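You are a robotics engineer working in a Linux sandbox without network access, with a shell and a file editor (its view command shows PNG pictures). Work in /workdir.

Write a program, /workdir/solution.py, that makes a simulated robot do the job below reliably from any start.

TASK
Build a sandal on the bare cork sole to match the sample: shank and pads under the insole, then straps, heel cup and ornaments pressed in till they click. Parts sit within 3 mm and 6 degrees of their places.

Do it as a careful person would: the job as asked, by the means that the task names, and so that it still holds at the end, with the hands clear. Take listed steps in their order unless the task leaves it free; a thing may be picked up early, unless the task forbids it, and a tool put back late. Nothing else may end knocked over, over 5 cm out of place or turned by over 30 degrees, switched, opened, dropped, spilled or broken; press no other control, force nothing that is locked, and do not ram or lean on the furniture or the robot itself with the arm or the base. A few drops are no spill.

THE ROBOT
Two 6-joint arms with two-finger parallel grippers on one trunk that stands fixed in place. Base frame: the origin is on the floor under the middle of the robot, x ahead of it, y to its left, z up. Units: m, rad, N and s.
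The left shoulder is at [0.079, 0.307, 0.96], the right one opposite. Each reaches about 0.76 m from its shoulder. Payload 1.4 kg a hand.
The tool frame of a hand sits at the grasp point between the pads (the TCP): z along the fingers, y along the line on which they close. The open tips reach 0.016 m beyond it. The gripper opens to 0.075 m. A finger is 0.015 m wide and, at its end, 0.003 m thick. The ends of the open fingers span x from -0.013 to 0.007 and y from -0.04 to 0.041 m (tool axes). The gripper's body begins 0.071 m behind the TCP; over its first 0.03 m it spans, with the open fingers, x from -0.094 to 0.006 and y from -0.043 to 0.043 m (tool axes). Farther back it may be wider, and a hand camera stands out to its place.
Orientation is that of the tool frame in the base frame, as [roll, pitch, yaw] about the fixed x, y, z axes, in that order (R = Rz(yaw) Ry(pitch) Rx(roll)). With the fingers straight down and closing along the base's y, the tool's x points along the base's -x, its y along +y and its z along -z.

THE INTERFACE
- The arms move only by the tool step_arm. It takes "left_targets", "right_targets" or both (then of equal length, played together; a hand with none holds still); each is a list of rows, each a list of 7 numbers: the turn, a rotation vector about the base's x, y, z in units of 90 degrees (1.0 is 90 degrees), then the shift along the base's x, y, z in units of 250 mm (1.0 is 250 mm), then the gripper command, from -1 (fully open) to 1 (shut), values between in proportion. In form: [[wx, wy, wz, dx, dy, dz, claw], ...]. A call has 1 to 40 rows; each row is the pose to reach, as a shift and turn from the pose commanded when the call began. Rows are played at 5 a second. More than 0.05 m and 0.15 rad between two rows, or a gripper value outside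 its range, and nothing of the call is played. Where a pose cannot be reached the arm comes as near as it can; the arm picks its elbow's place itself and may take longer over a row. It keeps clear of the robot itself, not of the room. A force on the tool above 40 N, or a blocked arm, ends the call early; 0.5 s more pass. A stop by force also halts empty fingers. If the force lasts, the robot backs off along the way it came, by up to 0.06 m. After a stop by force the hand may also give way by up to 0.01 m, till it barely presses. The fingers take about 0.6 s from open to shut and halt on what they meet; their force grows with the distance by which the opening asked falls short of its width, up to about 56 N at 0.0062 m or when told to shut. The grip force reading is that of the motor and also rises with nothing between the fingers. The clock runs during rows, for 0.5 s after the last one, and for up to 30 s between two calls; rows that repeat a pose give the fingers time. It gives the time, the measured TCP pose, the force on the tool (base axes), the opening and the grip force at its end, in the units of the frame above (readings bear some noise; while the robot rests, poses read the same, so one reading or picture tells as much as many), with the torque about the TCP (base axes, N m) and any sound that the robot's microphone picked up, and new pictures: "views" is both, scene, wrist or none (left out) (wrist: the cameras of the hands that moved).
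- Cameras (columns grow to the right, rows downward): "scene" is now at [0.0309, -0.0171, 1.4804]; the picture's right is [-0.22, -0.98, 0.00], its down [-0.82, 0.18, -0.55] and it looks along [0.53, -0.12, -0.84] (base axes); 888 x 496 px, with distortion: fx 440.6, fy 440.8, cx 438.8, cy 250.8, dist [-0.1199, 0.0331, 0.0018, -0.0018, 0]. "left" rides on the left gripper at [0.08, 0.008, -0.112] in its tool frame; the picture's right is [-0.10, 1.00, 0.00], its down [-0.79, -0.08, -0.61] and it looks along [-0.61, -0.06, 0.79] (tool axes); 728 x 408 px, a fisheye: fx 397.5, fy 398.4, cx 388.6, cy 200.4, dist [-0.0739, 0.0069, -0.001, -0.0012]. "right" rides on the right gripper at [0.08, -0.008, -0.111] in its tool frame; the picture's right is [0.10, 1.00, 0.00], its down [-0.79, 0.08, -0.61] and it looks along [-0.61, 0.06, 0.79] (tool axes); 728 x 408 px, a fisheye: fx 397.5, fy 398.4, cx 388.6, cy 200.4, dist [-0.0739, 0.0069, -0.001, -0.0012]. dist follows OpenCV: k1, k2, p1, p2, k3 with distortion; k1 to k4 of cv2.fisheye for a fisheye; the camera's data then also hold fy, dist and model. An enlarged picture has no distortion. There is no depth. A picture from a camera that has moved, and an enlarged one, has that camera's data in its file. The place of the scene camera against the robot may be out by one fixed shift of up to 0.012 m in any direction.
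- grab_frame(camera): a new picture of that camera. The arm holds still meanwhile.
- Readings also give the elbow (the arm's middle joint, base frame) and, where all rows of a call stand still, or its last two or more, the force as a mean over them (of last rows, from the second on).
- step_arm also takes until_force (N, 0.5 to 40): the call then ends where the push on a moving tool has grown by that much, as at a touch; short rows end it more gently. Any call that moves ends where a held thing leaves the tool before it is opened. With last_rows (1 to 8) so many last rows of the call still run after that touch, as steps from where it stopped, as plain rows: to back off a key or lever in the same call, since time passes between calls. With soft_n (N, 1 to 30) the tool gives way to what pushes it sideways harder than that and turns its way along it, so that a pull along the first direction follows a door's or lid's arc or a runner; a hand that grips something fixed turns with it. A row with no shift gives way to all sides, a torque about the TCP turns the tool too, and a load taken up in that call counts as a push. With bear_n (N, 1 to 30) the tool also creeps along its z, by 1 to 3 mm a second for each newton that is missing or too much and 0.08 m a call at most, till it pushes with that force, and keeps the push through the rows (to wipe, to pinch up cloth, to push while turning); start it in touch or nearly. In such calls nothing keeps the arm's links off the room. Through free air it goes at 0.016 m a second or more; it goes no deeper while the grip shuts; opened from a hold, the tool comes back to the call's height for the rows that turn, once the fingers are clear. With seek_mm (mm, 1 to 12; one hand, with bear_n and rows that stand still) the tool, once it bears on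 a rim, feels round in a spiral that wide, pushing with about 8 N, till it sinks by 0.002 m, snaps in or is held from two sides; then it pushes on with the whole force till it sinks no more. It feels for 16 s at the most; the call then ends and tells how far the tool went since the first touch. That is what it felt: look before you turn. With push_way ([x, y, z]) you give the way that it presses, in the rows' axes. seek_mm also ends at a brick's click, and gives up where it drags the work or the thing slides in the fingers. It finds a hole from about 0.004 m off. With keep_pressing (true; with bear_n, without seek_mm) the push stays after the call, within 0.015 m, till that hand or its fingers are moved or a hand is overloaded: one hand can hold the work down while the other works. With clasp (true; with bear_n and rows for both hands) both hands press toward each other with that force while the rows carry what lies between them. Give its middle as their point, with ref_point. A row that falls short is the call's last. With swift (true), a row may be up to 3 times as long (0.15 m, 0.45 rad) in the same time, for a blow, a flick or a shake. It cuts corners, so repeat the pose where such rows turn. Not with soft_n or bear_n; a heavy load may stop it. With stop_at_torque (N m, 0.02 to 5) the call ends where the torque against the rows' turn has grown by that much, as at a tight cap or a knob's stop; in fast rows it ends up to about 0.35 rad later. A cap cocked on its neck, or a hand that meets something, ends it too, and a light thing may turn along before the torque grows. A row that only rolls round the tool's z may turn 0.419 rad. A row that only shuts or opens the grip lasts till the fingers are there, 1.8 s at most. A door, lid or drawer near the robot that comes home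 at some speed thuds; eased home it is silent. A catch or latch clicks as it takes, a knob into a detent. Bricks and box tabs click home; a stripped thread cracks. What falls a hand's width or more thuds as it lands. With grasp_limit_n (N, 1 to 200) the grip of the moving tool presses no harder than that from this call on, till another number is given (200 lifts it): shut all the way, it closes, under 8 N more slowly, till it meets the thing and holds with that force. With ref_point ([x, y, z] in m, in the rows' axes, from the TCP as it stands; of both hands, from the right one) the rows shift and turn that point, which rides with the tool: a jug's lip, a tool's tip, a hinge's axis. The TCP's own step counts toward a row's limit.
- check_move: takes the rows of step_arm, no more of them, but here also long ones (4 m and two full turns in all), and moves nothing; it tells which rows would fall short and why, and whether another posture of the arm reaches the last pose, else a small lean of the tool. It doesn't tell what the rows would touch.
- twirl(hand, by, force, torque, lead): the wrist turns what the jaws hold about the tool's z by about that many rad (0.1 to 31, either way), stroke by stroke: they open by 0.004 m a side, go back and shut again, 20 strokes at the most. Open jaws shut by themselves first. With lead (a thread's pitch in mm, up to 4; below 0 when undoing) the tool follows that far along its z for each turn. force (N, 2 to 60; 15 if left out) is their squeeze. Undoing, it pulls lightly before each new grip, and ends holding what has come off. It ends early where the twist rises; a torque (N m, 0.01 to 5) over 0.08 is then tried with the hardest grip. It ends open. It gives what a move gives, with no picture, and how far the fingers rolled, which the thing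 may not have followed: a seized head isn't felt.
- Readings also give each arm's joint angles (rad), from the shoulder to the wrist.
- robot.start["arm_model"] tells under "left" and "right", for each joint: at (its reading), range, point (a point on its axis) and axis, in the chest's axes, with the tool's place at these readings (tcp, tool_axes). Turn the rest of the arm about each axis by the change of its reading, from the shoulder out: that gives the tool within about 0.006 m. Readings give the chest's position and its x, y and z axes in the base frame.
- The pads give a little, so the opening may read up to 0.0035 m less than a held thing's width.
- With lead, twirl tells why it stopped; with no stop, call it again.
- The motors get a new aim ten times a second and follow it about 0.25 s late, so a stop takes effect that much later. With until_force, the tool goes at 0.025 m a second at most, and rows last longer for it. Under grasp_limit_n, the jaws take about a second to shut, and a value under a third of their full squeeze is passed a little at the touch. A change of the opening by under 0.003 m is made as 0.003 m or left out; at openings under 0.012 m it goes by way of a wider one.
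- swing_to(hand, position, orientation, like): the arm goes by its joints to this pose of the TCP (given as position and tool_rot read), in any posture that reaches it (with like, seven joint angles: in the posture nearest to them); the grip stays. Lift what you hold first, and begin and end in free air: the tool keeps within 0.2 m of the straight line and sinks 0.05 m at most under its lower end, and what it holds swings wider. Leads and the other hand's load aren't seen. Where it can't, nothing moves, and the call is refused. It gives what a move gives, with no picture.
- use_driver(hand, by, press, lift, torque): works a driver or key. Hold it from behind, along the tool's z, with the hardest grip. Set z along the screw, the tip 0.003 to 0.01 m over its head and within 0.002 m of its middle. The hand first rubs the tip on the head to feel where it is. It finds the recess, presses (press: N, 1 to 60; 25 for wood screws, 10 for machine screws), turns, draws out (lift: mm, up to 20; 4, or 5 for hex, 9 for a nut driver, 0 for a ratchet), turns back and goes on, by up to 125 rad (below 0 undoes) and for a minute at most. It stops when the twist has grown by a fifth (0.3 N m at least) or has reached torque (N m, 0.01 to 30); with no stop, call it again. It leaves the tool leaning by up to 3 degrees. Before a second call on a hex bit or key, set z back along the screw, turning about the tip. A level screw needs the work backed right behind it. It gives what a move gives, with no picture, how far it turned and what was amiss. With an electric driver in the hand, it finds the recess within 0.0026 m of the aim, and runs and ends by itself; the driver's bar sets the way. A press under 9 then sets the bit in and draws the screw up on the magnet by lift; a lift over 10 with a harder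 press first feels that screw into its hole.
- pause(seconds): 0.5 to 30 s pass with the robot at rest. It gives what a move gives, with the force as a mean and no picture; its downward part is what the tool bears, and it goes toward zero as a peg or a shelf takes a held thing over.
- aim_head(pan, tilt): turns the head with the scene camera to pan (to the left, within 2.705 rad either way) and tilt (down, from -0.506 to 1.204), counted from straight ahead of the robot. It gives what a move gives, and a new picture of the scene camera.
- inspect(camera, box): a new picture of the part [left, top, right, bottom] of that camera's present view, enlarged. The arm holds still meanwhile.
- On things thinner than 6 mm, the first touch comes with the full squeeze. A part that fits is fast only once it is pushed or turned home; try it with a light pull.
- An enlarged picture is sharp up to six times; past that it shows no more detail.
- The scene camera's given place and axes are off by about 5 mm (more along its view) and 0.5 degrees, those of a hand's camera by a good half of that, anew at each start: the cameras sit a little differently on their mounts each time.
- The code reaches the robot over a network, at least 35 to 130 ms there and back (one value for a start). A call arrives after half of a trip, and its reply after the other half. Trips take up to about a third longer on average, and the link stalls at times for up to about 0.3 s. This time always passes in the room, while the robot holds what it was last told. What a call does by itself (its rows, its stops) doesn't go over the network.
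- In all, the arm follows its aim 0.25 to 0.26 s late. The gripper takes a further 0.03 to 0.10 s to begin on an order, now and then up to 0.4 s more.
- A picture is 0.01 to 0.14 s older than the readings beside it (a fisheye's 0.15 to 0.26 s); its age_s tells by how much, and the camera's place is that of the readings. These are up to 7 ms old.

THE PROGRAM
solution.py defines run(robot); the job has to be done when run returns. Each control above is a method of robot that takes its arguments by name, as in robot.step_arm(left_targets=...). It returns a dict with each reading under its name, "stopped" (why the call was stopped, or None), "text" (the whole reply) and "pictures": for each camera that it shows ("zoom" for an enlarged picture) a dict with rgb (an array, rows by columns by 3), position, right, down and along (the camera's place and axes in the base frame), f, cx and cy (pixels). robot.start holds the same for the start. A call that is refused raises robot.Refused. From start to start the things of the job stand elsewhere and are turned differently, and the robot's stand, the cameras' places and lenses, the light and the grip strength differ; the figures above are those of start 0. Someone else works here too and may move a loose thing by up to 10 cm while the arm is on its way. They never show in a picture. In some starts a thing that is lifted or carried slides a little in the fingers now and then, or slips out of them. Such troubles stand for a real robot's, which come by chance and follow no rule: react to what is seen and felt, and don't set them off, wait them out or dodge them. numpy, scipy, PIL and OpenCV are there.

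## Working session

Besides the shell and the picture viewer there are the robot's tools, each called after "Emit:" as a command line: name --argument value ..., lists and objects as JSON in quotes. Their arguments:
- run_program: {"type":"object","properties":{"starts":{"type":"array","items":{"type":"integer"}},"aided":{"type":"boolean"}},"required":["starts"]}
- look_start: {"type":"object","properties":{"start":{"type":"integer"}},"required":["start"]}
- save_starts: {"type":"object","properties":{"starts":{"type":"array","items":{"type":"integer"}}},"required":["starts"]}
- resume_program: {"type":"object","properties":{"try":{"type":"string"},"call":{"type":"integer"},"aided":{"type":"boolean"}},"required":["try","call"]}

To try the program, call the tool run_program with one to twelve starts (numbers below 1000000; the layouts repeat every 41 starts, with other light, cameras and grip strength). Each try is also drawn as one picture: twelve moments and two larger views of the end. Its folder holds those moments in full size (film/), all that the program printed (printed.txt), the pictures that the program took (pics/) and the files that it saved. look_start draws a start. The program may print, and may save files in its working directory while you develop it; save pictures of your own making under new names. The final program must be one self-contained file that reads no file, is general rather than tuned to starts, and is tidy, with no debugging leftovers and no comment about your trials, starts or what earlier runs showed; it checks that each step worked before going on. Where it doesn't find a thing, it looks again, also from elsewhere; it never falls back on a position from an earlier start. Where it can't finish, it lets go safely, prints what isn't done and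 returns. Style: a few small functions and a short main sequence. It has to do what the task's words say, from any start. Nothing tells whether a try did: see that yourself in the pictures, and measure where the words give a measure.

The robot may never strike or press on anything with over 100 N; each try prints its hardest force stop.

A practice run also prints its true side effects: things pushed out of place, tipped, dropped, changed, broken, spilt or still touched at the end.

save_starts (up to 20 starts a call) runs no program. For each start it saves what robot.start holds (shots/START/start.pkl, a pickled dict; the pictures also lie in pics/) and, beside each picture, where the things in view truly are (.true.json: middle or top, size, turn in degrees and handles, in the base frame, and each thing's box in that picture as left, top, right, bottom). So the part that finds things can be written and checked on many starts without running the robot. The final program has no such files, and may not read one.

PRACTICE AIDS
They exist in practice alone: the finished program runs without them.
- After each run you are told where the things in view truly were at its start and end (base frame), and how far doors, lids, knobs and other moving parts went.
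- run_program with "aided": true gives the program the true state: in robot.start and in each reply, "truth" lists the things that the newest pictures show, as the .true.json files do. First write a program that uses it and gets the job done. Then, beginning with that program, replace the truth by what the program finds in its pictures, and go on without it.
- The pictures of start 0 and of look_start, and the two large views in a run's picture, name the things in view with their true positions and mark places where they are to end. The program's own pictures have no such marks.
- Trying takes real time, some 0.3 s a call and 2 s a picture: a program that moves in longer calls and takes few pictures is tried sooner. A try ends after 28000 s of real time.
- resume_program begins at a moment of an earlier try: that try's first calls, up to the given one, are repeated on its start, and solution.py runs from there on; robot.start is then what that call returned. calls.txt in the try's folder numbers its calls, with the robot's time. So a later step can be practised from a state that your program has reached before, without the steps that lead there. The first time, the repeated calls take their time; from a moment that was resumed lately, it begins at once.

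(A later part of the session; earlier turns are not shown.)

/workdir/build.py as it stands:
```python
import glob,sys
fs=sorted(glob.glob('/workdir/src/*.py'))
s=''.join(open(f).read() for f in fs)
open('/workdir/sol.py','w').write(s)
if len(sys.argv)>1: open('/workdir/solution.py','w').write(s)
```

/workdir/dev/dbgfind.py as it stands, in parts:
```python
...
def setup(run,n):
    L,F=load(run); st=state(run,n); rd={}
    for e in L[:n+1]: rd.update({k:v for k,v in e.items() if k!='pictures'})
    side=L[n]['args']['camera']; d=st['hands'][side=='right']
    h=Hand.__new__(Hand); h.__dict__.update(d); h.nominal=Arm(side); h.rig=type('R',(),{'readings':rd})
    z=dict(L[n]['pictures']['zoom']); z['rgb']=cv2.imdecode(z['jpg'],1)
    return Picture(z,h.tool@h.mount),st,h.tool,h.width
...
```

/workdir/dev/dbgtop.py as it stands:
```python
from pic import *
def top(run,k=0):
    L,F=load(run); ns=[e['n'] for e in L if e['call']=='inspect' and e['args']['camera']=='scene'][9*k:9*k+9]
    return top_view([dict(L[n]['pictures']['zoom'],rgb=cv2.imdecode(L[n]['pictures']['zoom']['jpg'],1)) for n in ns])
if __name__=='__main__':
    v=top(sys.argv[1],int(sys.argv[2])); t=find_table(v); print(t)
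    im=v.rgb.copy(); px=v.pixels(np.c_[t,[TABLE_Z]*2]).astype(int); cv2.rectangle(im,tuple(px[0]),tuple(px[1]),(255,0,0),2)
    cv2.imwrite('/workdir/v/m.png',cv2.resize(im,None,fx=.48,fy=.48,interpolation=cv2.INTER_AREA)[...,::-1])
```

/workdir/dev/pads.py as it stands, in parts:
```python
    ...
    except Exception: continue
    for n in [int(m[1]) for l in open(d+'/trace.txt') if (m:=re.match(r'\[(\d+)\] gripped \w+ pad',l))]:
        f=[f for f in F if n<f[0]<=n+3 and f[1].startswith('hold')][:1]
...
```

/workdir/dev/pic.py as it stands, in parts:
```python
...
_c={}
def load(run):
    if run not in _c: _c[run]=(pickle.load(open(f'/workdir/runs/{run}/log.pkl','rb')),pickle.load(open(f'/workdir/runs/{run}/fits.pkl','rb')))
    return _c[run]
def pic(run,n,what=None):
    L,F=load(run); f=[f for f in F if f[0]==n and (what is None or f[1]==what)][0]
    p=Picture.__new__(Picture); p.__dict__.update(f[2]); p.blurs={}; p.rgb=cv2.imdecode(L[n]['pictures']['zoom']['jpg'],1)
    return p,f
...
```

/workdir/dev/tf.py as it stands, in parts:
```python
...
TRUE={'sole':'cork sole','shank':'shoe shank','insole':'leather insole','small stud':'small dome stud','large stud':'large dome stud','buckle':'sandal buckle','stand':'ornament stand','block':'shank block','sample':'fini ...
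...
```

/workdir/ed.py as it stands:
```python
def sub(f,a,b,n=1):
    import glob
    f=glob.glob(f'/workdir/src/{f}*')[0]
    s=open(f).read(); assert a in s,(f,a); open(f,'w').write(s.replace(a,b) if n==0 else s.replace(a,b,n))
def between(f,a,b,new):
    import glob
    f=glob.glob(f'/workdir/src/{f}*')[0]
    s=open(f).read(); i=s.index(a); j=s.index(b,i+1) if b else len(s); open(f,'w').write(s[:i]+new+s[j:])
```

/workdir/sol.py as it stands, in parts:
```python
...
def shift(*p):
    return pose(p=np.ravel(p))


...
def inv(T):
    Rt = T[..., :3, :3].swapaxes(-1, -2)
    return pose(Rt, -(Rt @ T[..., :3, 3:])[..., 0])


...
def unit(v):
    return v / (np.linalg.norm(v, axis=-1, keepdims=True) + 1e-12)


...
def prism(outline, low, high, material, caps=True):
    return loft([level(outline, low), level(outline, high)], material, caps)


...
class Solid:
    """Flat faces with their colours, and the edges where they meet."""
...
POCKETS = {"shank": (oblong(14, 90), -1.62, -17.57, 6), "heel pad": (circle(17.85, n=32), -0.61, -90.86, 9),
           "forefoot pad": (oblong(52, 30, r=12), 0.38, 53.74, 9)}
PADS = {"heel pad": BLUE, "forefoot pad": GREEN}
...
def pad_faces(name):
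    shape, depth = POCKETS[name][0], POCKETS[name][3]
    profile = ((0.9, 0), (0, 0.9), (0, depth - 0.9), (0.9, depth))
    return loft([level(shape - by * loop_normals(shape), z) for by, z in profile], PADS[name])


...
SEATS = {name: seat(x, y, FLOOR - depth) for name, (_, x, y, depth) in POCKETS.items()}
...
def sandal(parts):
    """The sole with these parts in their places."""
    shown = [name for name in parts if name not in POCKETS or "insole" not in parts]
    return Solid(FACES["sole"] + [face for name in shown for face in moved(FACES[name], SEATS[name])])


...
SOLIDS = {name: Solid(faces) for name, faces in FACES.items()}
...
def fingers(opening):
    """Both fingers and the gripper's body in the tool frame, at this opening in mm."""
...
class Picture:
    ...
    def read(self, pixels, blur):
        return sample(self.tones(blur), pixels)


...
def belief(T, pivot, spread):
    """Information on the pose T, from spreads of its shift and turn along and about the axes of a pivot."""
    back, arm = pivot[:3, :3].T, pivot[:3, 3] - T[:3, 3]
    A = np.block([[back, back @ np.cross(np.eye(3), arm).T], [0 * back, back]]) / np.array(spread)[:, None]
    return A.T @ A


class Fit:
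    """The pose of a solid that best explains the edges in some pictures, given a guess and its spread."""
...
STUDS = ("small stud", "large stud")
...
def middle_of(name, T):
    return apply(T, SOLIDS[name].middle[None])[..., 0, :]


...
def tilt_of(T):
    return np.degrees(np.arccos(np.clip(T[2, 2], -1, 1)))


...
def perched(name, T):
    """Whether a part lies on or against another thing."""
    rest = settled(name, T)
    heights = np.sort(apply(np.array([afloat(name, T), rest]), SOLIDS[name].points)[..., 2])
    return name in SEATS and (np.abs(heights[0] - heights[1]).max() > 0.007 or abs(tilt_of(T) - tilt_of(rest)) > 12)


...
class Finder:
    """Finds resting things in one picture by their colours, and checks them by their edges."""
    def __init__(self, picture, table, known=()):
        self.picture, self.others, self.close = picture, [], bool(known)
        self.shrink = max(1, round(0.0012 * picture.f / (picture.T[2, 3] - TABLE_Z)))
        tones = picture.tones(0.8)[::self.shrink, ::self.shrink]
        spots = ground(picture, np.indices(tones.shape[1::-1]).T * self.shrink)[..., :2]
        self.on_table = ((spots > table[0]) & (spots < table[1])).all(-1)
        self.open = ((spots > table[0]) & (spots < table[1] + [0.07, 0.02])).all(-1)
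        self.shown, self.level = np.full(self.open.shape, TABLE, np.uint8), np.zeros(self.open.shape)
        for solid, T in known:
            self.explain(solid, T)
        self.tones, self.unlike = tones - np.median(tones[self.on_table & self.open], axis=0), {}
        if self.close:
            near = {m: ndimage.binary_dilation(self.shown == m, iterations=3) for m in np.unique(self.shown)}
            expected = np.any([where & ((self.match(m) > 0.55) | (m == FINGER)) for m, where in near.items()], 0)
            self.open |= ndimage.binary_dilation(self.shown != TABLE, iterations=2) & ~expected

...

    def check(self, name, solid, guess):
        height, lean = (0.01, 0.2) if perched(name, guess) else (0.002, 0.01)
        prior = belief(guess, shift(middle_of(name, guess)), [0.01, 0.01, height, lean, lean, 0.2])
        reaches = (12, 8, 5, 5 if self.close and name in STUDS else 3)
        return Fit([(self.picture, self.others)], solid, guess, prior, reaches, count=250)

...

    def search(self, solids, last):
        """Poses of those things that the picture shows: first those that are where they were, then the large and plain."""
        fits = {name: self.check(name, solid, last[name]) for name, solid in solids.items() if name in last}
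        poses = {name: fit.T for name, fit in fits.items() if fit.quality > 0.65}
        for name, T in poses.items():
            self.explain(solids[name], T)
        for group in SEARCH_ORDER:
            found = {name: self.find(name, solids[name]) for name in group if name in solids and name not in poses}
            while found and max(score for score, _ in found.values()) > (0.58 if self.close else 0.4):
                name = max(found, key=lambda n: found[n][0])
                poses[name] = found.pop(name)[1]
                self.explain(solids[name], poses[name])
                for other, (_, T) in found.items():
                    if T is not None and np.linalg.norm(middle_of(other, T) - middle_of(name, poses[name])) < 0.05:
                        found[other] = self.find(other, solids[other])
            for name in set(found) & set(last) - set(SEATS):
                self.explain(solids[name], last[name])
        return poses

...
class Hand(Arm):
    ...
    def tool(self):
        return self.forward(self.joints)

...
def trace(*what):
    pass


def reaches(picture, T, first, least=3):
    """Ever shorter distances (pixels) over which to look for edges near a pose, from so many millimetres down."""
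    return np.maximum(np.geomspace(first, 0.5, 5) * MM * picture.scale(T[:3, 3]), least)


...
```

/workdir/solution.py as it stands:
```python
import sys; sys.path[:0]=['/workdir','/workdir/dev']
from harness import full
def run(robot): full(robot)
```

View /workdir/v/m.png

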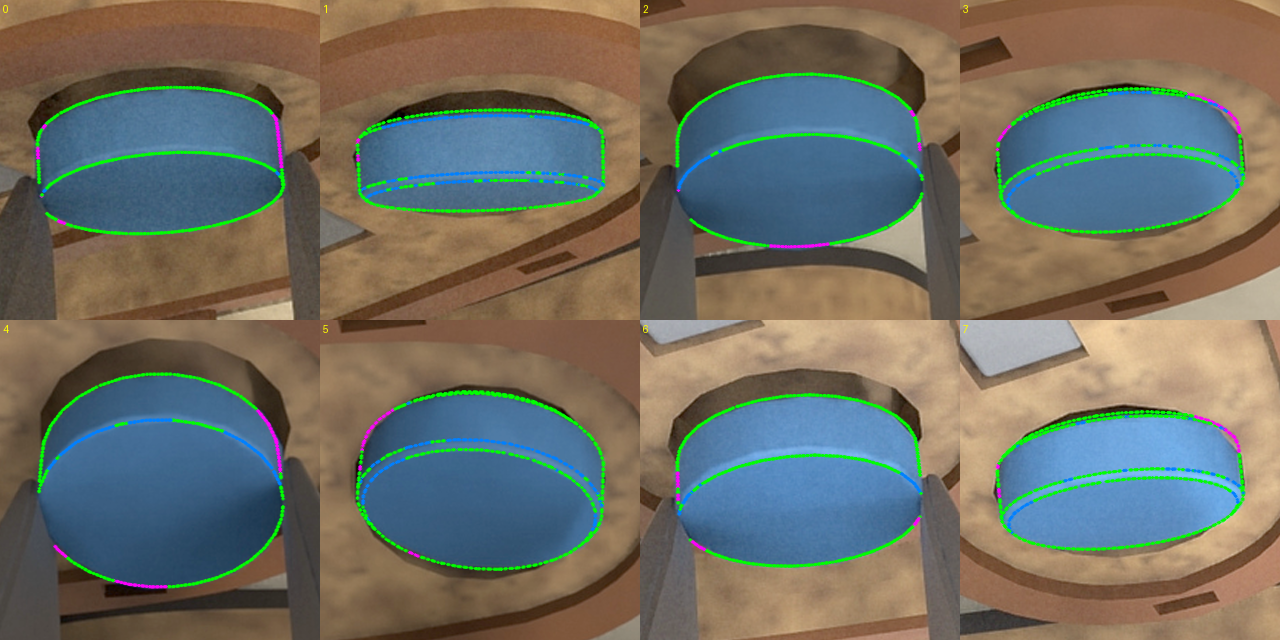

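```bash
cd /workdir/dev && cat > padbias.py <<'E'
from pic import *
import re,os
def models(name):
    sh,_,_,d=POCKETS[name]; out={'cham':SOLIDS[name]}
    for s in (0.978,0.99,1.0): out[f'pr{s}']=Solid(prism(s*sh,0,9,PADS[name]))
    return out
for name in PADS:
    M=models(name); rows=[]
    for d in sorted(glob.glob('/workdir/runs/05[7-9]*')+glob.glob('/workdir/runs/06[03]*')):
        run=os.path.basename(d)
        try: L,F=load(run); T=open(d+'/trace.txt').read().split('\n')
        except Exception: continue
        fs=[f for f in F if f[1]=='part '+name]
        if not fs: continue
        n=fs[0][0]; dn=[l for l in T if '] down' in l and int(l[1:l.index(']')])<n][-1]
        v=[np.array(x.split(),float) for x in re.findall(r'\[([-\d. ]+)\]',dn)[1:]]
        if len(v)<2: continue
        err=v[1]-v[0][:3]
        hs=[f for f in F if f[1]=='hold '+name and f[0]<n]
        close=[f for f in hs if not any(g[0]==f[0] and g[1]=='sole' for g in F)][-1]
        last=hs[-1]; ray=unit(middle_of(name,last[3])-last[2]['T'][:3,3])
        p,f=pic(run,close[0],close[1]); tool=f[5]; pads=tool@shift(0,0,.012); r=[]
        ray0=unit(middle_of(name,f[3])-p.T[:3,3])
        for k,S in M.items():
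            fit=Fit([(p,[(fingers(round(f[6],1)),tool)])],S,f[4],belief(f[4],pads,(0.001,0.0005,0.001,.02,.02,.02)),reaches(p,tool,2),start=f[3],count=800)
            dr=(middle_of(name,fit.T)-middle_of(name,f[3]))@ray0*1e3
            h=np.hypot(*ray[:2]); r.append(err[:2]@ray[:2]/h-dr*h)
        rows.append(r); _c=sys.modules['pic']._c; _c.clear()
    rows=np.array(rows); print(name,len(rows),list(M)); print(' mean',rows.mean(0),'std',rows.std(0),'max',np.abs(rows).max(0)); print(' last 8 mean',rows[-7:].mean(0))
E
python3 padbias.py
```

```text
heel pad 37 ['cham', 'pr0.978', 'pr0.99', 'pr1.0']
 mean [-1.3  -1.11 -1.86 -2.36] std [0.86 1.19 1.28 1.34] max [2.98 3.08 3.92 4.91]
 last 8 mean [-1.95 -1.59 -2.78 -3.59]
forefoot pad 37 ['cham', 'pr0.978', 'pr0.99', 'pr1.0']
 mean [-1.75  0.04 -1.17 -2.22] std [0.74 0.45 0.53 0.63] max [3.15 1.02 2.4  3.6 ]
 last 8 mean [-2.21 -0.17 -1.47 -2.7 ]
```

```bash
cd /workdir/dev && cat > padbias2.py <<'E'
from pic import *
import re,os
name='heel pad'; data=[]
for d in sorted(glob.glob('/workdir/runs/05[7-9]*')+glob.glob('/workdir/runs/06[03]*')):
    run=os.path.basename(d)
    try: L,F=load(run); T=open(d+'/trace.txt').read().split('\n')
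    except Exception: continue
    fs=[f for f in F if f[1]=='part '+name]
    if not fs: continue
    n=fs[0][0]; dn=[l for l in T if '] down' in l and int(l[1:l.index(']')])<n][-1]
    v=[np.array(x.split(),float) for x in re.findall(r'\[([-\d. ]+)\]',dn)[1:]]
    if len(v)<2: continue
    err=v[1]-v[0][:3]
    hs=[f for f in F if f[1]=='hold '+name and f[0]<n]
    close=[f for f in hs if not any(g[0]==f[0] and g[1]=='sole' for g in F)][-1]
    last=hs[-1]; ray=unit(middle_of(name,last[3])-last[2]['T'][:3,3]); h=np.hypot(*ray[:2])
    p,f=pic(run,close[0],close[1]); ray0=unit(middle_of(name,f[3])-p.T[:3,3])
    data.append((run,p,f,err,ray)); sys.modules['pic']._c.clear()
    print(run,f'h {h:.2f} along {err[:2]@ray[:2]/h:5.1f} across {np.cross(ray/h,err)[2]:5.1f} z {err[2]:5.1f} closefit moved {(middle_of(name,f[3])-middle_of(name,f[4]))@ray0*1e3:5.1f} w {f[6]:.1f}',(inv(f[5])@f[3]@shift(0,0,.009))[:3,3]*1e3)
pickle.dump(data,open('/workdir/v/pads.pkl','wb'))
E
python3 padbias2.py
```

```text
057_start0 h 0.94 along   1.1 across  -0.5 z   0.1 closefit moved   1.4 w 33.6 [ 1.1  -0.1  13.59]
057_start10 h 0.23 along   0.2 across  -1.6 z  -0.6 closefit moved  -1.1 w 33.5 [-1.53 -0.06 12.75]
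057_start11 h 0.20 along   0.5 across   0.6 z  -0.8 closefit moved  -1.0 w 33.9 [-1.36  0.06 12.36]
057_start4 h 0.11 along   0.6 across   0.8 z  -1.6 closefit moved  -1.3 w 33.7 [-0.56 -0.13 12.36]
057_start5 h 0.12 along   0.5 across   0.2 z  -0.6 closefit moved  -1.5 w 33.2 [ 0.09  0.05 13.13]
057_start7 h 0.14 along   0.3 across   0.1 z  -1.4 closefit moved  -1.3 w 33.5 [-2.71 -0.26 12.02]
057_start9 h 0.93 along  -0.7 across   0.2 z   0.1 closefit moved   0.3 w 33.8 [ 4.25 -0.05 13.28]
058_start12 h 0.56 along  -0.4 across  -0.3 z   0.8 closefit moved  -0.1 w 33.5 [ 1.92  0.21 12.16]
058_start14 h 0.66 along  -0.3 across  -0.6 z   0.2 closefit moved  -1.1 w 33.6 [ 3.13  0.01 12.42]
058_start16 h 0.11 along  -0.9 across   0.6 z  -1.4 closefit moved  -1.6 w 33.6 [-1.46 -0.17 11.5 ]
058_start41 h 0.97 along  -0.1 across  -0.7 z  -0.2 closefit moved   0.1 w 34.0 [ 2.08 -0.09 13.  ]
058_start44 h 0.61 along   0.7 across  -0.3 z   1.3 closefit moved  -0.0 w 33.8 [ 1.09 -0.29 12.37]
058_start45 h 0.87 along   0.6 across  -1.4 z   0.1 closefit moved  -0.5 w 33.8 [-0.29 -0.1  10.76]
058_start47 h 0.54 along  -1.3 across  -1.1 z   0.6 closefit moved  -0.2 w 33.8 [ 1.86 -0.23 11.61]
059_start13 h 0.20 along  -0.5 across   0.5 z  -1.6 closefit moved  -1.3 w 33.7 [-1.88  0.4  12.74]
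059_start15 h 0.62 along  -0.7 across  -0.4 z   0.8 closefit moved   0.2 w 33.8 [ 1.41 -0.1  12.63]
059_start17 h 0.14 along  -0.5 across   0.6 z  -0.3 closefit moved  -2.2 w 34.0 [-3.15 -0.33 10.91]
059_start18 h 0.66 along   0.2 across  -0.7 z   0.0 closefit moved  -0.6 w 33.6 [ 1.95 -0.19 11.98]
059_start19 h 0.70 along   0.1 across   1.4 z   0.6 closefit moved  -0.7 w 33.9 [ 1.86 -0.24 11.65]
059_start20 h 0.91 along   0.5 across   0.5 z   0.5 closefit moved  -0.1 w 33.5 [ 2.9  -0.26 12.6 ]
059_start21 h 0.56 along  -0.3 across  -0.3 z   0.9 closefit moved   0.3 w 33.8 [ 1.6  -0.09 12.23]
059_start22 h 0.83 along   0.5 across  -0.5 z   0.1 closefit moved   0.5 w 33.7 [ 1.21 -0.05 13.41]
060_start2 h 0.71 along  -0.5 across  -0.8 z   0.6 closefit moved  -0.5 w 33.7 [ 3.19 -0.46 11.85]
060_start23 h 0.87 along   0.3 across  -0.7 z   0.1 closefit moved  -0.1 w 33.6 [ 4.18 -0.32 12.28]
060_start24 h 0.86 along  -0.4 across  -0.5 z   0.0 closefit moved   1.0 w 33.4 [ 0.75 -0.11 13.38]
060_start25 h 0.20 along   0.6 across   0.5 z   0.8 closefit moved  -2.4 w 33.6 [-1.58 -0.49 12.06]
060_start26 h 0.55 along  -0.6 across   0.5 z  -0.2 closefit moved   0.3 w 34.0 [ 0.55 -0.37 11.54]
060_start28 h 0.46 along   0.6 across   0.5 z   1.4 closefit moved   0.0 w 33.6 [ 1.8  -0.27 11.19]
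060_start29 h 0.81 along  -0.5 across  -0.3 z   0.8 closefit moved   0.4 w 33.6 [ 2.7  -0.18 12.54]
060_start8 h 0.64 along   0.4 across  -0.5 z   0.7 closefit moved  -0.4 w 33.5 [ 1.79  0.16 11.13]
063_start41 h 0.94 along  -2.8 across  -0.3 z   1.0 closefit moved   6.7 w 33.7 [-1.47 -0.32 19.34]
063_start45 h 0.88 along  -2.3 across  -0.4 z   1.1 closefit moved   2.0 w 33.8 [ 0.6  -0.34 16.09]
063_start48 h 0.89 along  -2.8 across   0.1 z   1.3 closefit moved   2.5 w 33.7 [ 0.06 -0.3  14.23]
063_start50 h 0.91 along  -1.4 across   0.2 z   1.1 closefit moved   2.2 w 33.8 [ 0.17 -0.37 15.28]
063_start54 h 0.74 along  -2.7 across  -0.2 z   1.6 closefit moved   2.1 w 33.6 [ 0.18 -0.41 14.15]
063_start61 h 0.93 along  -1.7 across   0.3 z   1.0 closefit moved   2.2 w 33.7 [ 1.39 -0.19 14.39]
063_start68 h 0.89 along  -1.9 across  -0.6 z   1.0 closefit moved   1.6 w 33.8 [ 1.97 -0.09 14.13]
```

```bash
cd /workdir && diff bak/src_060/20_models.py src/20_models.py; diff bak/src_060/80_work.py src/80_work.py | grep -n -i -E "pad|spread" ; sed -i "s/^name='heel pad'; data/name=sys.argv[1]; data/" dev/padbias2.py; cd dev; python3 padbias2.py "forefoot pad" | awk '{printf "%s h%s %s/%s; ", substr($1,1,3),$3,$5,$9} END{print ""}'
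```

```text
68,69c68,69
< def pad_faces(name, scale=1.0):
<     shape, depth = scale * POCKETS[name][0], POCKETS[name][3]
---
> def pad_faces(name):
>     shape, depth = POCKETS[name][0], POCKETS[name][3]
179c179
<             **{name: Solid(pad_faces(name, 0.982)) for name in PADS}}
---
>             **{name: Solid(prism(0.978 * POCKETS[name][0], 0, 9, colour)) for name, colour in PADS.items()}}
13:<     check_hold(bench, hand, spread=(0.001, 0.0005, 0.001, 0.04, 0.04, 0.04))
15:>     check_hold(bench, hand, spread=(0.001, 0.0005, 0.001, *[0.02 if name in PADS else 0.04] * 3))
057 h0.87 0.7/0.7; 057 h0.77 0.8/0.4; 057 h0.65 -0.1/0.0; 057 h0.66 0.2/0.5; 057 h0.64 0.2/0.1; 057 h0.66 -0.3/0.1; 057 h0.86 -0.5/0.4; 058 h0.42 0.1/0.4; 058 h0.66 0.7/-0.2; 058 h0.50 -0.4/0.6; 058 h0.87 0.3/0.6; 058 h0.67 0.4/-0.1; 058 h0.64 0.8/0.1; 058 h0.64 0.2/-0.1; 059 h0.76 0.5/0.0; 059 h0.65 0.5/0.2; 059 h0.67 -0.5/0.6; 059 h0.67 0.2/0.1; 059 h0.65 0.1/-0.4; 059 h0.95 -0.7/0.5; 059 h0.79 0.2/0.2; 059 h0.87 0.9/3.5; 060 h0.87 -0.4/-0.2; 060 h0.49 0.2/0.2; 060 h0.95 -0.3/0.1; 060 h0.79 0.8/0.1; 060 h0.64 -0.7/0.7; 060 h0.66 0.7/-0.5; 060 h0.86 -0.1/-0.1; 060 h0.67 0.3/0.6; 063 h0.88 -0.2/-0.2; 063 h0.80 -0.7/0.3; 063 h0.79 -0.1/0.0; 063 h0.88 0.1/0.2; 063 h0.79 0.4/1.0; 063 h0.95 0.1/0.2; 063 h0.90 -0.9/0.5; 
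```

```bash
cd /workdir && python3 - <<'E'
from ed import *
sub('20','''def pad_faces(name):
    shape, depth = POCKETS[name][0], POCKETS[name][3]''','''def pad_faces(name, scale=1.0):
    shape, depth = scale * POCKETS[name][0], POCKETS[name][3]''')
sub('20','''**{name: Solid(prism(0.978 * POCKETS[name][0], 0, 9, colour)) for name, colour in PADS.items()}}''','''**{name: Solid(pad_faces(name, 0.982)) for name in PADS}}''')
E
python3 build.py; cd dev; python3 padbias2.py "heel pad" >/dev/null; cat > padbias3.py <<'E'
from pic import *
data=pickle.load(open('/workdir/v/pads.pkl','rb')); name='heel pad'
for sc in (0.975,0.982):
  for tilt in (0.04,0.02):
    S=Solid(pad_faces(name,sc)); out=[]
    for run,p,f,err,ray in data:
        tool=f[5]; pads=tool@shift(0,0,.012); ray0=unit(middle_of(name,f[3])-p.T[:3,3]); h=np.hypot(*ray[:2])
        fit=Fit([(p,[(fingers(round(f[6],1)),tool)])],S,f[4],belief(f[4],pads,(0.001,0.0005,0.001,tilt,tilt,tilt)),reaches(p,tool,2),count=800)
        dr=(middle_of(name,fit.T)-middle_of(name,f[3]))@ray0*1e3
        out.append((err[:2]@ray[:2]/h-dr*h,fit.quality))
    out=np.array(out); print(sc,tilt,'mean',out.mean(0),'std',out[:,0].std().round(2),'063:',out[-7:,0],out[-7:,1])
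E
python3 padbias3.py
```

```text
0.975 0.04 mean [0.49 0.89] std 0.72 063: [ 2.39 -0.44 -0.18  1.16 -0.67  0.72  0.47] [0.91 0.92 0.93 0.9  0.92 0.93 0.92]
0.975 0.02 mean [0.55 0.88] std 0.72 063: [ 2.39 -0.39 -0.13  1.2  -0.54  0.73  0.51] [0.91 0.92 0.94 0.9  0.92 0.93 0.92]
0.982 0.04 mean [-0.04  0.89] std 0.66 063: [ 1.52 -0.88 -0.93  0.31 -1.33 -0.06 -0.27] [0.91 0.92 0.94 0.91 0.92 0.93 0.91]
0.982 0.02 mean [0.03 0.88] std 0.65 063: [ 1.48 -0.93 -0.9   0.38 -1.17 -0.09 -0.24] [0.92 0.92 0.94 0.91 0.92 0.93 0.91]
```

```bash
cd /workdir && sed -n 1,345p src/60_plan.py
```

```text
# ---------------------------------------------------------------- planning

LEANS, STANDOFF = range(-50, 51, 10), 0.035
STOP_TILTS = {**dict.fromkeys(UPPERS, (0, 90)), **{name: TILTS[name][1:2] for name in STUDS}}
HALF_TURNS = {"heel cup": (120,), "buckle": (74, 180), **dict.fromkeys(STUDS, (90,))}
SIGHT_LINE = np.linspace((80, 0, -112), (45, 0, -35), 4) * MM


@functools.lru_cache(maxsize=80)
def hand_balls(opening):
    """Balls (x, y, z, radius) that stand for the gripper, in the tool frame."""
    depths = np.r_[16:-24:-4, -24:-63:-9.5]
    front, back, inner, outer = (np.interp(-depths, -np.array(FINGER_RINGS)[:, 0], v) for v in np.array(FINGER_RINGS).T[1:])
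    edges = [(front, outer), (back, np.minimum(outer, inner + 3)), ((front + back) / 2, outer / 2 + 1)]
    balls = [np.c_[x, side * (opening / 2 + y), depths, (16 - depths) / 20] for x, y in edges for side in (-1, 1)]
    balls.append(np.c_[tips(opening) / MM, np.zeros(4)])
    balls.append([(-92, side * (opening / 2 + y), -54, 2) for side in (-1, 1) for y in (4, 16, 28)])
    balls.append([(x, y, -75, 12) for x in (-88, -44, 0) for y in np.linspace(-1, 1, 5) * max(35, opening / 2 + 15)])
    balls.append([(85, 0, -115, 23), (45, 0, -115, 24), (-44, 0, -115, 38), (-44, 0, -155, 38)])
    return np.concatenate(balls) * MM


class Room:
    """Distances to the things on the table, to the wall, to the furniture beside the table and to the robot's plate."""
    CELL, LAYERS = 0.002, 80

    def __init__(self, table, things):
        self.table, self.corner = table, np.r_[table[0] - 0.04, TABLE_Z]
        heights = np.zeros(((TABLE_SIZE + 0.08) / self.CELL).astype(int))
        for solid, T in things:
            points = (apply(T, solid.skin[0]) - self.corner) / self.CELL
            cells = np.clip(np.rint(points[:, :2]).astype(int), 0, np.array(heights.shape) - 1)
            np.maximum.at(heights, tuple(cells.T), points[:, 2] - 1)
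        layers = [np.full(heights.shape, 0.06, np.float32)]
        for k in range(self.LAYERS):
            across = (cv2.distanceTransform((heights <= k).astype(np.uint8), cv2.DIST_L2, 3) - 0.5) * self.CELL
            layers.append(np.minimum(across, layers[-1] + 0.8 * self.CELL))
        self.field = np.stack(layers[1:], -1)

    def distances(self, points):
        """From the things, from the surroundings and from the table's top."""
        x, y, z = np.moveaxis(points, -1, 0)
        cells = np.clip(np.rint((points - self.corner) / self.CELL).astype(int), 0, np.array(self.field.shape) - 1)
        things = self.field[tuple(np.moveaxis(cells, -1, 0))] + np.maximum(z - TABLE_Z - self.LAYERS * self.CELL, 0)
        inside = np.minimum(y - self.table[0, 1], self.table[1, 1] - y)
        beside = np.minimum(np.max([inside + 0.045, z - 0.99, 0.12 - x], 0), np.max([inside + 0.11, z - 1.25, 0.26 - x], 0))
        plate = np.hypot(np.maximum(x - 0.16, 0), np.maximum(np.abs(z - 0.84) - 0.045, 0)) - 0.002
        return np.array([things, np.min([beside, self.table[1, 0] - x, plate], 0), z - TABLE_Z])

    def distance(self, points):
        return self.distances(points)[:2].min(0)

    def clearances(self, arm, joints, balls):
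        """The least of each of those distances for an arm in these postures."""
        T, points, axes = arm.chain(joints)
        links = np.stack([points[:, 2], points[:, 2:4].mean(1), points[:, 3], points[:, 4] + 0.062 * axes[:, 4],
                          points[:, 4] - 0.04 * axes[:, 4]], 1)
        centres = np.concatenate([apply(T, balls[:, :3]), links], 1).astype(np.float32)
        return (self.distances(centres) - np.r_[balls[:, 3], 0.055, 0.05, 0.05, 0.04, 0.04]).min(-1)

    def clearance(self, arm, joints, balls):
        """Least distance of an arm from everything but the table, and its least height over that."""
        things, around, height = self.clearances(arm, joints, balls)
        return np.minimum(things, around), height


class Grasp:
    """A way to hold a part: the tool's pose in the part's frame, and the width between the fingers (mm)."""

    def __init__(self, name, flip, centre, axis, lean, ahead=-UP, spare=5, floor=None, wall=False, pinch=None, cost=0.0,
                 final=True):
        self.cost, self.final, self.width = cost, final, np.inf
        for _ in range(4 if wall else 1):
            y = unit(np.array(axis, float))
            z = Rotation.from_rotvec(y * np.radians(lean)).apply(unit(ahead - y * (y @ ahead)))
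            R = np.c_[np.cross(y, z) * flip, y * flip, z]
            self.T = pose(R, (np.array(centre) - 13 * z) * MM)
            if floor is not None:
                self.T[2, 3] += floor * MM - apply(self.T, tips(0))[:, 2].min()
            held = self.between(name, 20 if wall else 80)
            if len(held) < 12:
                return
            if wall:
                normal = R @ np.linalg.svd(held - held.mean(0), full_matrices=False)[2][2]
                axis = normal * np.sign(normal @ y)
        low, high = held[:, 1].min(), held[:, 1].max()
        if pinch is not None:
            off = abs(apply(self.T, held[held[:, 1] > high - 0.3] * MM)[:, 1].mean() / MM - pinch)
            if off > 2:
                return
        self.T, self.away = self.T @ shift(0, (low + high) / 2 * MM, 0), unit(-z - 2 * ahead) @ R
        if held[:, 2].min() > -50 and (high - low < 8.5 or not wall):
            self.width, self.opening = high - low, round(min(OPEN, high - low + 2 * spare))

    def entries(self, askew):
        """Poses of the tool in which to shut the fingers: a thin part turns into line when it is pinched askew."""
        angles = np.array([-0.42, -0.21, 0.21, 0.42]) * min(1, 10 / self.width)
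        turns = np.r_[turn(0, angles), turn(2, angles)] if askew else np.eye(3)[None]
        return self.T @ shift(0, 0, 0.013) @ pose(turns) @ shift(0, 0, -0.013)

    def between(self, name, reach):
        """Points of the part (mm, tool frame) that lie in the fingers' way."""
        x, y, z = points = apply(inv(self.T), SOLIDS[name].skin[0]).T / MM
        rings = np.array(FINGER_RINGS)
        back, outer = (np.interp(-z, -rings[:, 0], rings[:, k]) for k in (2, 4))
        return points.T[(z < 17) & (x < 7.5) & (x > np.minimum(back, -7.5)) & (np.abs(y) < reach / 2 + outer)]


def strap_grasps(name):
    """From above by the edges; by the wall while it lies on an edge; and by a leg, aslant, to stand it up."""
    (line, normals), edge = arch_of(name), SLOTS[name][3] / 2 + 3
    yield from (dict(centre=(0, 0, line[:, 1].max() - 5), axis=(0, 1, 0), lean=lean, spare=4) for lean in LEANS)
    legs = [(0, z, slant) for z in (11, 13, 17, 24, 32) for slant in (-45, 43, 47, 51, 53) if z < 0.5 * line[:, 1].max()]
    walls = [(i, line[i, 1], slant) for i in np.linspace(1, len(line) // 2, 5).astype(int) for slant in range(-45, 46, 15)]
    for (i, z, slant), side in itertools.product(legs + walls, (1, -1)):
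        yield dict(centre=(line[i, 0], side * (edge - (edge / 2 - 3 if slant > 30 else 9)), z), lean=side * slant, wall=True,
                   axis=(normals[i, 0], 0, normals[i, 1]), ahead=np.array([0, -side, 0]), spare=6, final=False)


def cup_grasps(_):
    """Across both sides, where a press bears on all tabs alike; across the front, to stand it up; or by the rim."""
    for y, lean in itertools.product((11, 14, 17, 20), LEANS):
        yield dict(centre=(0, y, 38), axis=(1, 0, 0), lean=lean, pinch=CUP_MIDDLE)
    for lean in range(-180, 46, 15):
        yield dict(centre=(0, 35, 24), axis=(1, 0, 0), lean=lean, final=False)
    wall = curve(mirrored(CUP_WALL), 29)
    for i, lean in itertools.product((2, 5, 8, 11, 14, 17, 20, 23, 26), range(-75, 76, 15)):
        yield dict(centre=wall[i] - 8 * UP, axis=(*normals_of(wall)[i], 0), lean=lean, spare=4, wall=True, cost=2,
                   final=7 < i < 21)


def round_grasps(name):
    """With the lowest corner of the pads at the middle; and from all sides, for a stud that has fallen over."""
    for lean in range(0, 56, 5):
        c, s = np.cos(np.radians(lean)), np.sin(np.radians(lean))
        aside = 7.7 * c - 4.2 * s - np.interp(lean, (0, 15, 30, 55), (7.7, 3.7, 1.8, -1))
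        yield dict(centre=(0, aside, 0), axis=(1, 0, 0), lean=lean, floor=5.3 if name in STUDS else 3.3)
    for lean, corner in itertools.product(range(0, 181, 15) if name in STUDS else (), (-5.3, 5.3)):
        centre = turn(0, np.radians(lean)) @ (0, corner, 1.5) + 8 * UP
        yield dict(centre=centre, axis=(1, 0, 0), lean=lean, cost=0.5, final=False)


def flat_grasps(name):
    """Square to the part's sides; or askew, where there is no other way to reach it."""
    centre, floor, axes = {"shank": ((0, 0, 0), 1.5, (0,)), "forefoot pad": ((0, 0, 0), 3.3, (90, 0, 35, -35)),
                           "insole": ((-2, -18, 0), -4.5, (1.7,)), "buckle": ((0, 0, 0), 2.4, (90, 0, 65, -65))}[name]
    for (rank, yaw), lean in itertools.product(enumerate(axes), (-57, *LEANS, 57)):
        yield dict(centre=centre, axis=turn(2, np.radians(yaw))[:, 0], lean=lean, cost=1.5 * rank, final=rank < 2,
                   floor=0.3 if name == "buckle" and rank else floor)
    if name == "shank":
        for y, slope, lean in itertools.product((-27, 27), (-30, -20, -10, 10, 20, 30), (-25, 0, 25)):
            yield dict(centre=(0, y, 1), axis=turn(1, np.radians(slope))[:, 0], lean=lean, cost=abs(slope) / 10, final=False)
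    elif name == "buckle":
        for lean, corner in itertools.product((*range(-180, 180, 15), -130, 130), (-4, 0, 4)):
            yield dict(centre=turn(0, np.radians(lean)) @ (0, corner, 1.5) + UP, axis=(1, 0, 0), lean=lean, cost=2, final=False)
    elif name == "insole":
        for lean in (-40, -30, *range(-20, 21, 5), 30, 40):
            yield dict(centre=centre, axis=(1, 0.03, 0), lean=lean, floor=0.6, cost=2 + abs(lean) / 5)
        for slope, lean in itertools.product((-12, -6, 6, 12), (-20, 0, 20)):
            yield dict(centre=(-2, -18, -abs(slope) / 2), axis=(1, 0.03, np.radians(slope)), lean=lean, cost=3, final=False)


@functools.cache
def grasps_of(name):
    ways = strap_grasps if name in ARCHES else cup_grasps if name in UPPERS else round_grasps if name in ROUND else flat_grasps
    grasps = [Grasp(name, flip, **way) for way in ways(name) for flip in (1, -1)]
    return [grasp for grasp in grasps if grasp.width < OPEN - 4]


def grazing(tools, least):
    """By how much the camera's view of the fingers is less steep than this."""
    return np.maximum(least - tools[..., 2, :3] @ unit(SIGHT_LINE[0]), 0)


def seating_cost(name, grasp):
    """Cost of seeing the part and its seat from a low angle; infinite for a grasp that cannot seat it."""
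    return grazing(grasp.T, 0.6) * (30 if name == "insole" else 10) if grasp.final else np.inf


def posture_costs(arm, room, tools, opening):
    """Cost of bringing the tool to each of these poses; infinite where that cannot be done."""
    costs, can = np.full(len(tools), np.inf), np.flatnonzero(tools[:, 2, 2] < -0.5)
    joints, play = arm.inverse(tools[can])
    can, joints, play = (v[play > 0.06] for v in (can, joints, play))
    hover, hover_play = arm.inverse(backed(tools[can], STANDOFF + 0.005))
    play = np.min([play, hover_play, arm.inverse(raised(tools[can], 0.02))[1]], 0)
    can, joints, hover, play = (v[play > 0.04] for v in (can, joints, hover, play))
    if len(can):
        balls = hand_balls(opening)
        free, height = room.clearance(arm, joints, balls)
        free = np.minimum(free, room.clearance(arm, hover, balls[balls[:, 2] < -0.05])[0])
        cramped = 0.006 / np.maximum(free, 2e-4) - 5000 * np.minimum(free, 0) + 0.001 / np.maximum(height, 1e-4)
        strained = 4 * (1 + tools[can, 2, 2]) + 0.08 / play + np.interp(joints[:, 2], (0.5, 0.8, 1.1, 1.4), (9, 3, 0.8, 0))
        blinkered = 3 * np.clip(1 - room.distance(apply(tools[can], SIGHT_LINE)).min(1) / 0.035, 0, 1)
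        costs[can] = np.where((free > -0.004) & (height > 0.0005), cramped + strained + blinkered, np.inf)
    return costs


def laid_down(name, poses, grip, opening):
    """Resting poses of a held part, leant and lifted just enough for the hand to clear the table, and what that costs."""
    _, first, kind = np.unique(poses[:, 2].round(4) + 0.0, axis=0, return_index=True, return_inverse=True)
    leans, balls = np.radians([0, -3, 3, -6, 6, -9, 9]), hand_balls(opening)
    turns = grip @ pose(turn(1, leans)) @ inv(grip)
    ways = poses[first, None] @ turns
    bottom = apply(ways, SOLIDS[name].points)[..., 2].min(-1)
    drop = np.maximum(bottom + 0.0015 - (apply(ways @ grip, balls[:, :3])[..., 2] - balls[:, 3]).min(-1), 0)
    costs = np.where(drop < 0.015, 25 * np.abs(leans) + 0.7 * drop / MM, np.inf)
    best = (kind.ravel(), costs.argmin(1)[kind.ravel()])
    return pose(p=np.outer((TABLE_Z - bottom + drop)[best], UP)) @ poses @ turns[best[1]], costs[best]


def grasp_costs(arms, room, name, poses):
    """Costs by arm, grasp and pose of the part."""
    return np.array([[g.cost + posture_costs(arm, room, poses @ g.T, g.opening) for g in grasps_of(name)] for arm in arms])


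def stop_costs(arms, room, name, poses):
    """Costs of putting the part down, and of taking it up, by arm, grasp and resting pose."""
    costs = np.full((2, len(arms), len(grasps_of(name)), len(poses)), np.inf, np.float32)
    for (a, arm), (g, grasp) in itertools.product(enumerate(arms), enumerate(grasps_of(name))):
        laid, awkward = laid_down(name, poses, grasp.T, grasp.opening)
        can = np.isfinite(awkward)
        costs[:, a, g, can] = grasp.cost + awkward[can] + posture_costs(arm, room, laid[can] @ grasp.T, grasp.opening)
        costs[1, a, g] += np.where(awkward > 0.65, np.inf, 12 * grazing(laid @ grasp.T, 0.4))
    return costs


def free_places(name, room, tilts):
    """Resting poses on free spots of the table, for a part to be put down and taken anew."""
    (x0, y0), (x1, y1) = room.table
    spots = np.array([(x, y, TABLE_Z) for x in np.arange(max(x0 + 0.06, 0.26), min(x1 - 0.07, 0.58), 0.01)
                      for y in np.arange(max(y0 + 0.12, -0.5), min(y1 - 0.12, 0.5), 0.01)])
    free = room.distance(spots) - min(SOLIDS[name].radius, 0.042)
    merit, chosen = np.where(free > 0.008, np.minimum(free, 0.04), 0), []
    while merit.max() > 0 and len(chosen) < 36:
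        chosen.append(spots[merit.argmax()])
        merit[np.linalg.norm(spots - chosen[-1], axis=1) < 0.055] = 0
    poses = [lying(name, tilt, x, y, yaw) for x, y, _ in chosen for tilt in tilts for yaw in yaws_of(name, tilt, 20)]
    poses = np.reshape(poses, (-1, 4, 4))
    points = apply(poses, few(SOLIDS[name].skin[0]))
    return poses[(room.distance(points).min(1) > 0.008) & ((points[..., :2] > room.table[0]) & (points[..., :2] < room.table[1])).all((1, 2))]


class Plan:
    """What the rest of a part's way to its seat costs, by arm and grasp, directly or by way of stops on the table."""

    def __init__(self, arms, name, T, seat_pose, room):
        self.arms, self.name, self.room, self.twins = arms, name, room, twins_of(name)
        self.half_turns = HALF_TURNS.get(name, ()) if T[2, 2] < -0.3 else ()
        self.stops = self.onward = None
        self.seats = shift(0, 0, 0.012 if name in INLAYS else 0.005) @ seat_pose @ self.twins
        self.ahead = 2 * grasp_costs(arms, room, name, self.seats).min(2) + [seating_cost(name, g) for g in grasps_of(name)]

    def consider_stops(self):
        """Works out in which poses the part can be put down, and the cost from each onward."""
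        if self.stops is None:
            places = free_places(self.name, self.room, STOP_TILTS.get(self.name, (0,)) + self.half_turns)
            twins = self.twins[::12 if self.name in STUDS else 2 if self.name in ROUND else 1]
            self.stops = (places[:, None] @ twins).reshape(-1, 4, 4)
            down, up = stop_costs(self.arms, self.room, self.name, self.stops)
            if self.half_turns:
                rests = np.array([settled(self.name, T) @ twins for T in places]).reshape(-1, 4, 4)
                up = stop_costs(self.arms, self.room, self.name, rests)[1]
            for _ in range(3):
                onward = (up + self.ahead[..., None]).min((0, 1)).reshape(-1, len(twins)).min(1)
                self.onward = 6 + np.repeat(onward, len(twins))
                self.ahead = np.minimum(self.ahead, (down + self.onward).min(2, initial=np.inf))

    def options(self, T, room, habit, askew):
        """The best of the ways to take the part at T: its whole cost, its own share of that, arm, grasp and tool pose."""
        grasps, rest = grasps_of(self.name), (afloat if perched(self.name, T) else settled)(self.name, T)
        tools = np.array([(rest @ self.twins[:, None] @ grasp.entries(askew)).reshape(-1, 4, 4) for grasp in grasps])
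        openings = [min(OPEN, grasp.opening + 8 * askew) for grasp in grasps]
        own = np.array([[grasp.cost + 4 * askew + posture_costs(arm, room, *way) for grasp, *way in zip(grasps, tools, openings)]
                        for arm in self.arms]) + 12 * grazing(tools, 0.4)
        if (own + self.ahead[..., None]).min() > 10.5:
            self.consider_stops()
        tools = T @ inv(rest) @ tools
        costs = own + self.ahead[..., None]
        for cost, arm in zip(costs, self.arms):
            hovers = arm.inverse(backed(tools, STANDOFF))[0]
            cost += habit * np.minimum(np.abs(hovers - arm.joints).max(-1), 0.6)
            cost += sum(4 * np.exp(-10 * np.square(hovers - joints).sum(-1)) for joints in arm.failed)
        a, g, k = np.unravel_index(costs.argmin(), costs.shape)
        grasp = copy.copy(grasps[g])
        grasp.opening = openings[g]
        return costs[a, g, k], own[a, g, k], self.arms[a], grasp, tools[g, k]

    def choose(self, T, room, habit):
        """The best arm, grasp and tool pose for the part at T: by habit near the present posture, and unlike any that failed."""
        best = self.options(T, room, habit, False)
        if best[1] > 12 or np.isinf(best[0]):
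            best = min(best, self.options(T, room, habit, True), key=lambda option: option[0])
        if np.isinf(best[0]):
            raise Trouble(f"no hand can get at the {self.name}")
        return best[2:]

    def goal(self, arm, grasp, grip):
        """Where to take the part, given the tool's true pose in its frame, and whether that is the seat."""
        opening = grasp.opening
        direct = 2 * posture_costs(arm, self.room, self.seats @ grip, opening) + seating_cost(self.name, grasp)
        if direct.min() > 9:
            self.consider_stops()
            poses, awkward = laid_down(self.name, self.stops, grip, opening)
            away = np.abs(arm.inverse(poses @ grip)[0] - arm.joints).max(-1)
            costs = posture_costs(arm, self.room, poses @ grip, opening) + awkward + self.onward + 0.3 * away
            if costs.min(initial=np.inf) < direct.min():
                return poses[costs.argmin()], False
        if np.isinf(direct.min()):
            raise Trouble(f"there is no place for the {self.name}")
        return self.seats[direct.argmin()], True


def route(hand, goal, room, load=None):
    """Corners of a short, clear way to these joint positions. A load (points in the tool frame) stays over the table."""
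    def lifts(joints):
        raised = [hand.inverse(shift(0, 0, h) @ hand.forward(joints)) for h in (0.03, 0.06, 0.1, 0.15)]
        return [joints] + [u for u, play in raised if play > 0.04]

    def drawn_in(joints, part):
        return joints + part * (TUCKED - joints) * [0, 1, 1, 1, 1, 0]

    start, best = hand.joints, (np.inf, None)
    balls = hand_balls(round(max(hand.width, hand.opening)))
    balls = balls if load is None else np.r_[balls, np.c_[load, np.zeros(len(load))]]
    for a, b, part in itertools.product(lifts(start), lifts(goal), (0, 0.25, 0.55, 1)):
        corners = np.array([start, a, drawn_in(a, part), drawn_in(b, part), b, goal])
        run = np.r_[0, np.cumsum(np.abs(np.diff(corners, axis=0)) @ [0.4, 0.4, 0.3, 0.2, 0.2, 0.08])]
        if run[-1] < best[0]:
            at = np.linspace(0, run[-1], int(run[-1] / 0.015) + 2)
            path = np.stack([np.interp(at, run, joint) for joint in corners.T], 1)
            free = room.clearances(hand, path, balls).T
            ends = np.minimum(free[0], free[-1])
            margins = np.minimum((0.035, 0.025, 0.025), ends + (1, 0.01, 1))
            touches = (free < np.minimum(ends, 0.002) - 0.001).sum(0)
            cost = run[-1] + 800 * (np.maximum(margins - free, 0) ** 2).sum() + touches @ (10, 20, 10)
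            if load is not None:
                cost += 2 * np.maximum(room.table[0] + 0.04 - hand.forward(path)[:, :2, 3], 0).sum()
            best = min(best, (cost, [c for c, step in zip(corners[1:], np.diff(run)) if step > 1e-6] or [goal]), key=lambda b: b[0])
    if best[0] > 20:
        raise Trouble("there is no clear way")
    return best[1]
```

```bash
cd /workdir && cat dev/res.py; python3 - <<'E'
from ed import *
sub('40','''        self.on_table = ((spots > table[0]) & (spots < table[1])).all(-1)
        self.open = ((spots > table[0]) & (spots < table[1] + [0.07, 0.02])).all(-1)
''','''        self.on_table = ((spots > table[0] - 0.01) & (spots < table[1])).all(-1)
        self.open = ((spots > table[0] - 0.03) & (spots < table[1] + [0.07, 0.02])).all(-1)
''')
between('40','    def check(self, name, solid, guess)','    def search(self','''    def check(self, name, solid, guess, askew=False):
        height, lean = (0.01, 0.2) if askew or perched(name, guess) else (0.002, 0.01)
        prior = belief(guess, shift(middle_of(name, guess)), [0.01, 0.01, height, lean, lean, 0.2])
        reaches = (12, 8) * (1 + askew) + (5, 5 if self.close and name in STUDS else 3)
        return Fit([(self.picture, self.others)], solid, guess, prior, reaches, count=250)

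    def find(self, name, solid):
        """A score from 0 to 1 and the best pose for a thing. A part that fits poorly may have rolled or be leaning."""
        ranked = sorted(self.guesses(name, solid), key=lambda guess: -guess[0])
        tilts, best = [round(tilt_of(T)) for _, T in ranked], (0, None)
        guesses = [guess for i, guess in enumerate(ranked) if i < (12 if self.close else 5) or tilts.index(tilts[i]) == i]
        for askew in (False, True):
            if not askew or best[0] < 0.6 and (name == "heel cup" or self.close and name in SEATS):
                fits = [(min(1, score / 0.5), self.check(name, solid, T, askew)) for score, T in guesses if score > 0.2 + 0.2 * askew]
                best = max([best] + [(share * fit.quality * (fit.seen > 60) - 0.1 * askew, fit.T) for share, fit in fits],
                           key=lambda found: found[0])
        return best

''')
E
python3 build.py; cat > dev/tfind.py <<'E'
from dbgfind import *
from dbgtop import top
from tf import TRUE
import time
for a in sys.argv[1:]:
    run,n,name=a.split(':'); n=int(n); t=time.time()
    p,st,tool,width=setup(run,n)
    known=[(sandal(st['built']) if k=='sole' else SOLIDS[k],T) for k,T in st['poses'].items() if k!=name and np.linalg.norm(T[:3,3]-tool[:3,3])<.35]+[(fingers(round(width,1)),tool)]
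    s,T=Finder(p,st['table'],known).find(name,SOLIDS[name])
    print(a,round(s,2),None if T is None else (middle_of(name,T)*1e3,round(tilt_of(T)),perched(name,T)),round(time.time()-t,1),'s')
E
cd dev; python3 tfind.py "063_start68:547:heel cup" "063_start68:562:heel cup" "063_start68:572:heel cup" "063_start68:567:heel cup" "063_start48:467:heel cup" "063_start48:472:heel cup" "063_start48:470:heel cup" "063_start58:80:heel pad" "063_start58:85:heel pad" "063_start58:82:heel pad"; ls *.py | tr '\n' ' '
```

```text
import sys
run,n=sys.argv[1:3]; body=sys.argv[3] if len(sys.argv)>3 else 'for name in loose(b): build(b,name); b.built+=(name,); b.poses.pop(name,None); h.trace("built",name)'
open('/workdir/solution.py','w').write(f'''import sys; sys.path[:0]=['/workdir','/workdir/dev']
from harness import *
def run(robot):
    h=H(robot)
    try:
        b=h.restore('/workdir/runs/{run}/state{n}.pkl')
        {body}
    except Trouble as t: print('STOP',t)
    finally:
        for n in SEATS: h.say('END',n,h.true_seat(n))
        h.R.save()
''')
063_start68:547:heel cup 0.73 (array([479.376,   3.991, 761.166]), 90, np.True_) 2.4 s
063_start68:562:heel cup 0.82 (array([479.28 ,   4.916, 762.319]), 91, np.True_) 1.4 s
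063_start68:572:heel cup 0.33 (array([478.969,  10.446, 755.436]), 148, np.False_) 1.0 s
063_start68:567:heel cup 0 None 1.4 s
063_start48:467:heel cup 0.75 (array([392.458, 209.417, 760.953]), 91, np.True_) 2.2 s
063_start48:472:heel cup 0.84 (array([395.759, 206.372, 762.323]), 91, np.True_) 4.0 s
063_start48:470:heel cup 0.39 (array([397.555, 205.165, 764.466]), 90, np.False_) 3.6 s
063_start58:80:heel pad 0.93 (array([174.217, 297.633, 744.573]), 0, np.False_) 1.0 s
063_start58:85:heel pad 0.94 (array([172.393, 296.987, 741.585]), 0, np.False_) 1.4 s
063_start58:82:heel pad 0 None 1.1 s
aims.py an1.py arm0.py b1.py b2.py b3.py b4.py ba.py bk.py blocked.py c1.py c2.py cache_top.py caldata.py calfit.py caltest.py caltest2.py cow.py crop.py crops.py cu.py cupfit.py dbgfind.py dbgtop.py drift.py elbow.py exp.py falls.py fb.py fs.py fs2.py fs3.py harness.py hp.py ht.py js.py kin.py kin2.py lay.py lay0.py lean.py leg.py logrig.py m_cup.py m_cup2.py m_finger.py m_orn.py m_orn2.py m_orn3.py m_sole.py m_sole2.py m_strap.py moves.py padbias.py padbias2.py padbias3.py pads.py pads2.py pads3.py pic.py pop.py press.py replay.py res.py show.py side.py slid.py st.py st2.py stitch.py t1.py t2.py t3.py t4.py t5.py t6.py t_cal.py t_flip.py t_hold.py t_ins.py t_ins2.py t_orn.py t_orn2.py t_pad.py t_pad2.py t_pad3.py t_rng.py t_shiny.py tf.py tf2.py tfind.py tg.py tilts.py tip.py tp.py tp2.py tp3.py tr.py trk.py unwrap.py why.py x0.py x_ins.py x_touch.py 
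```

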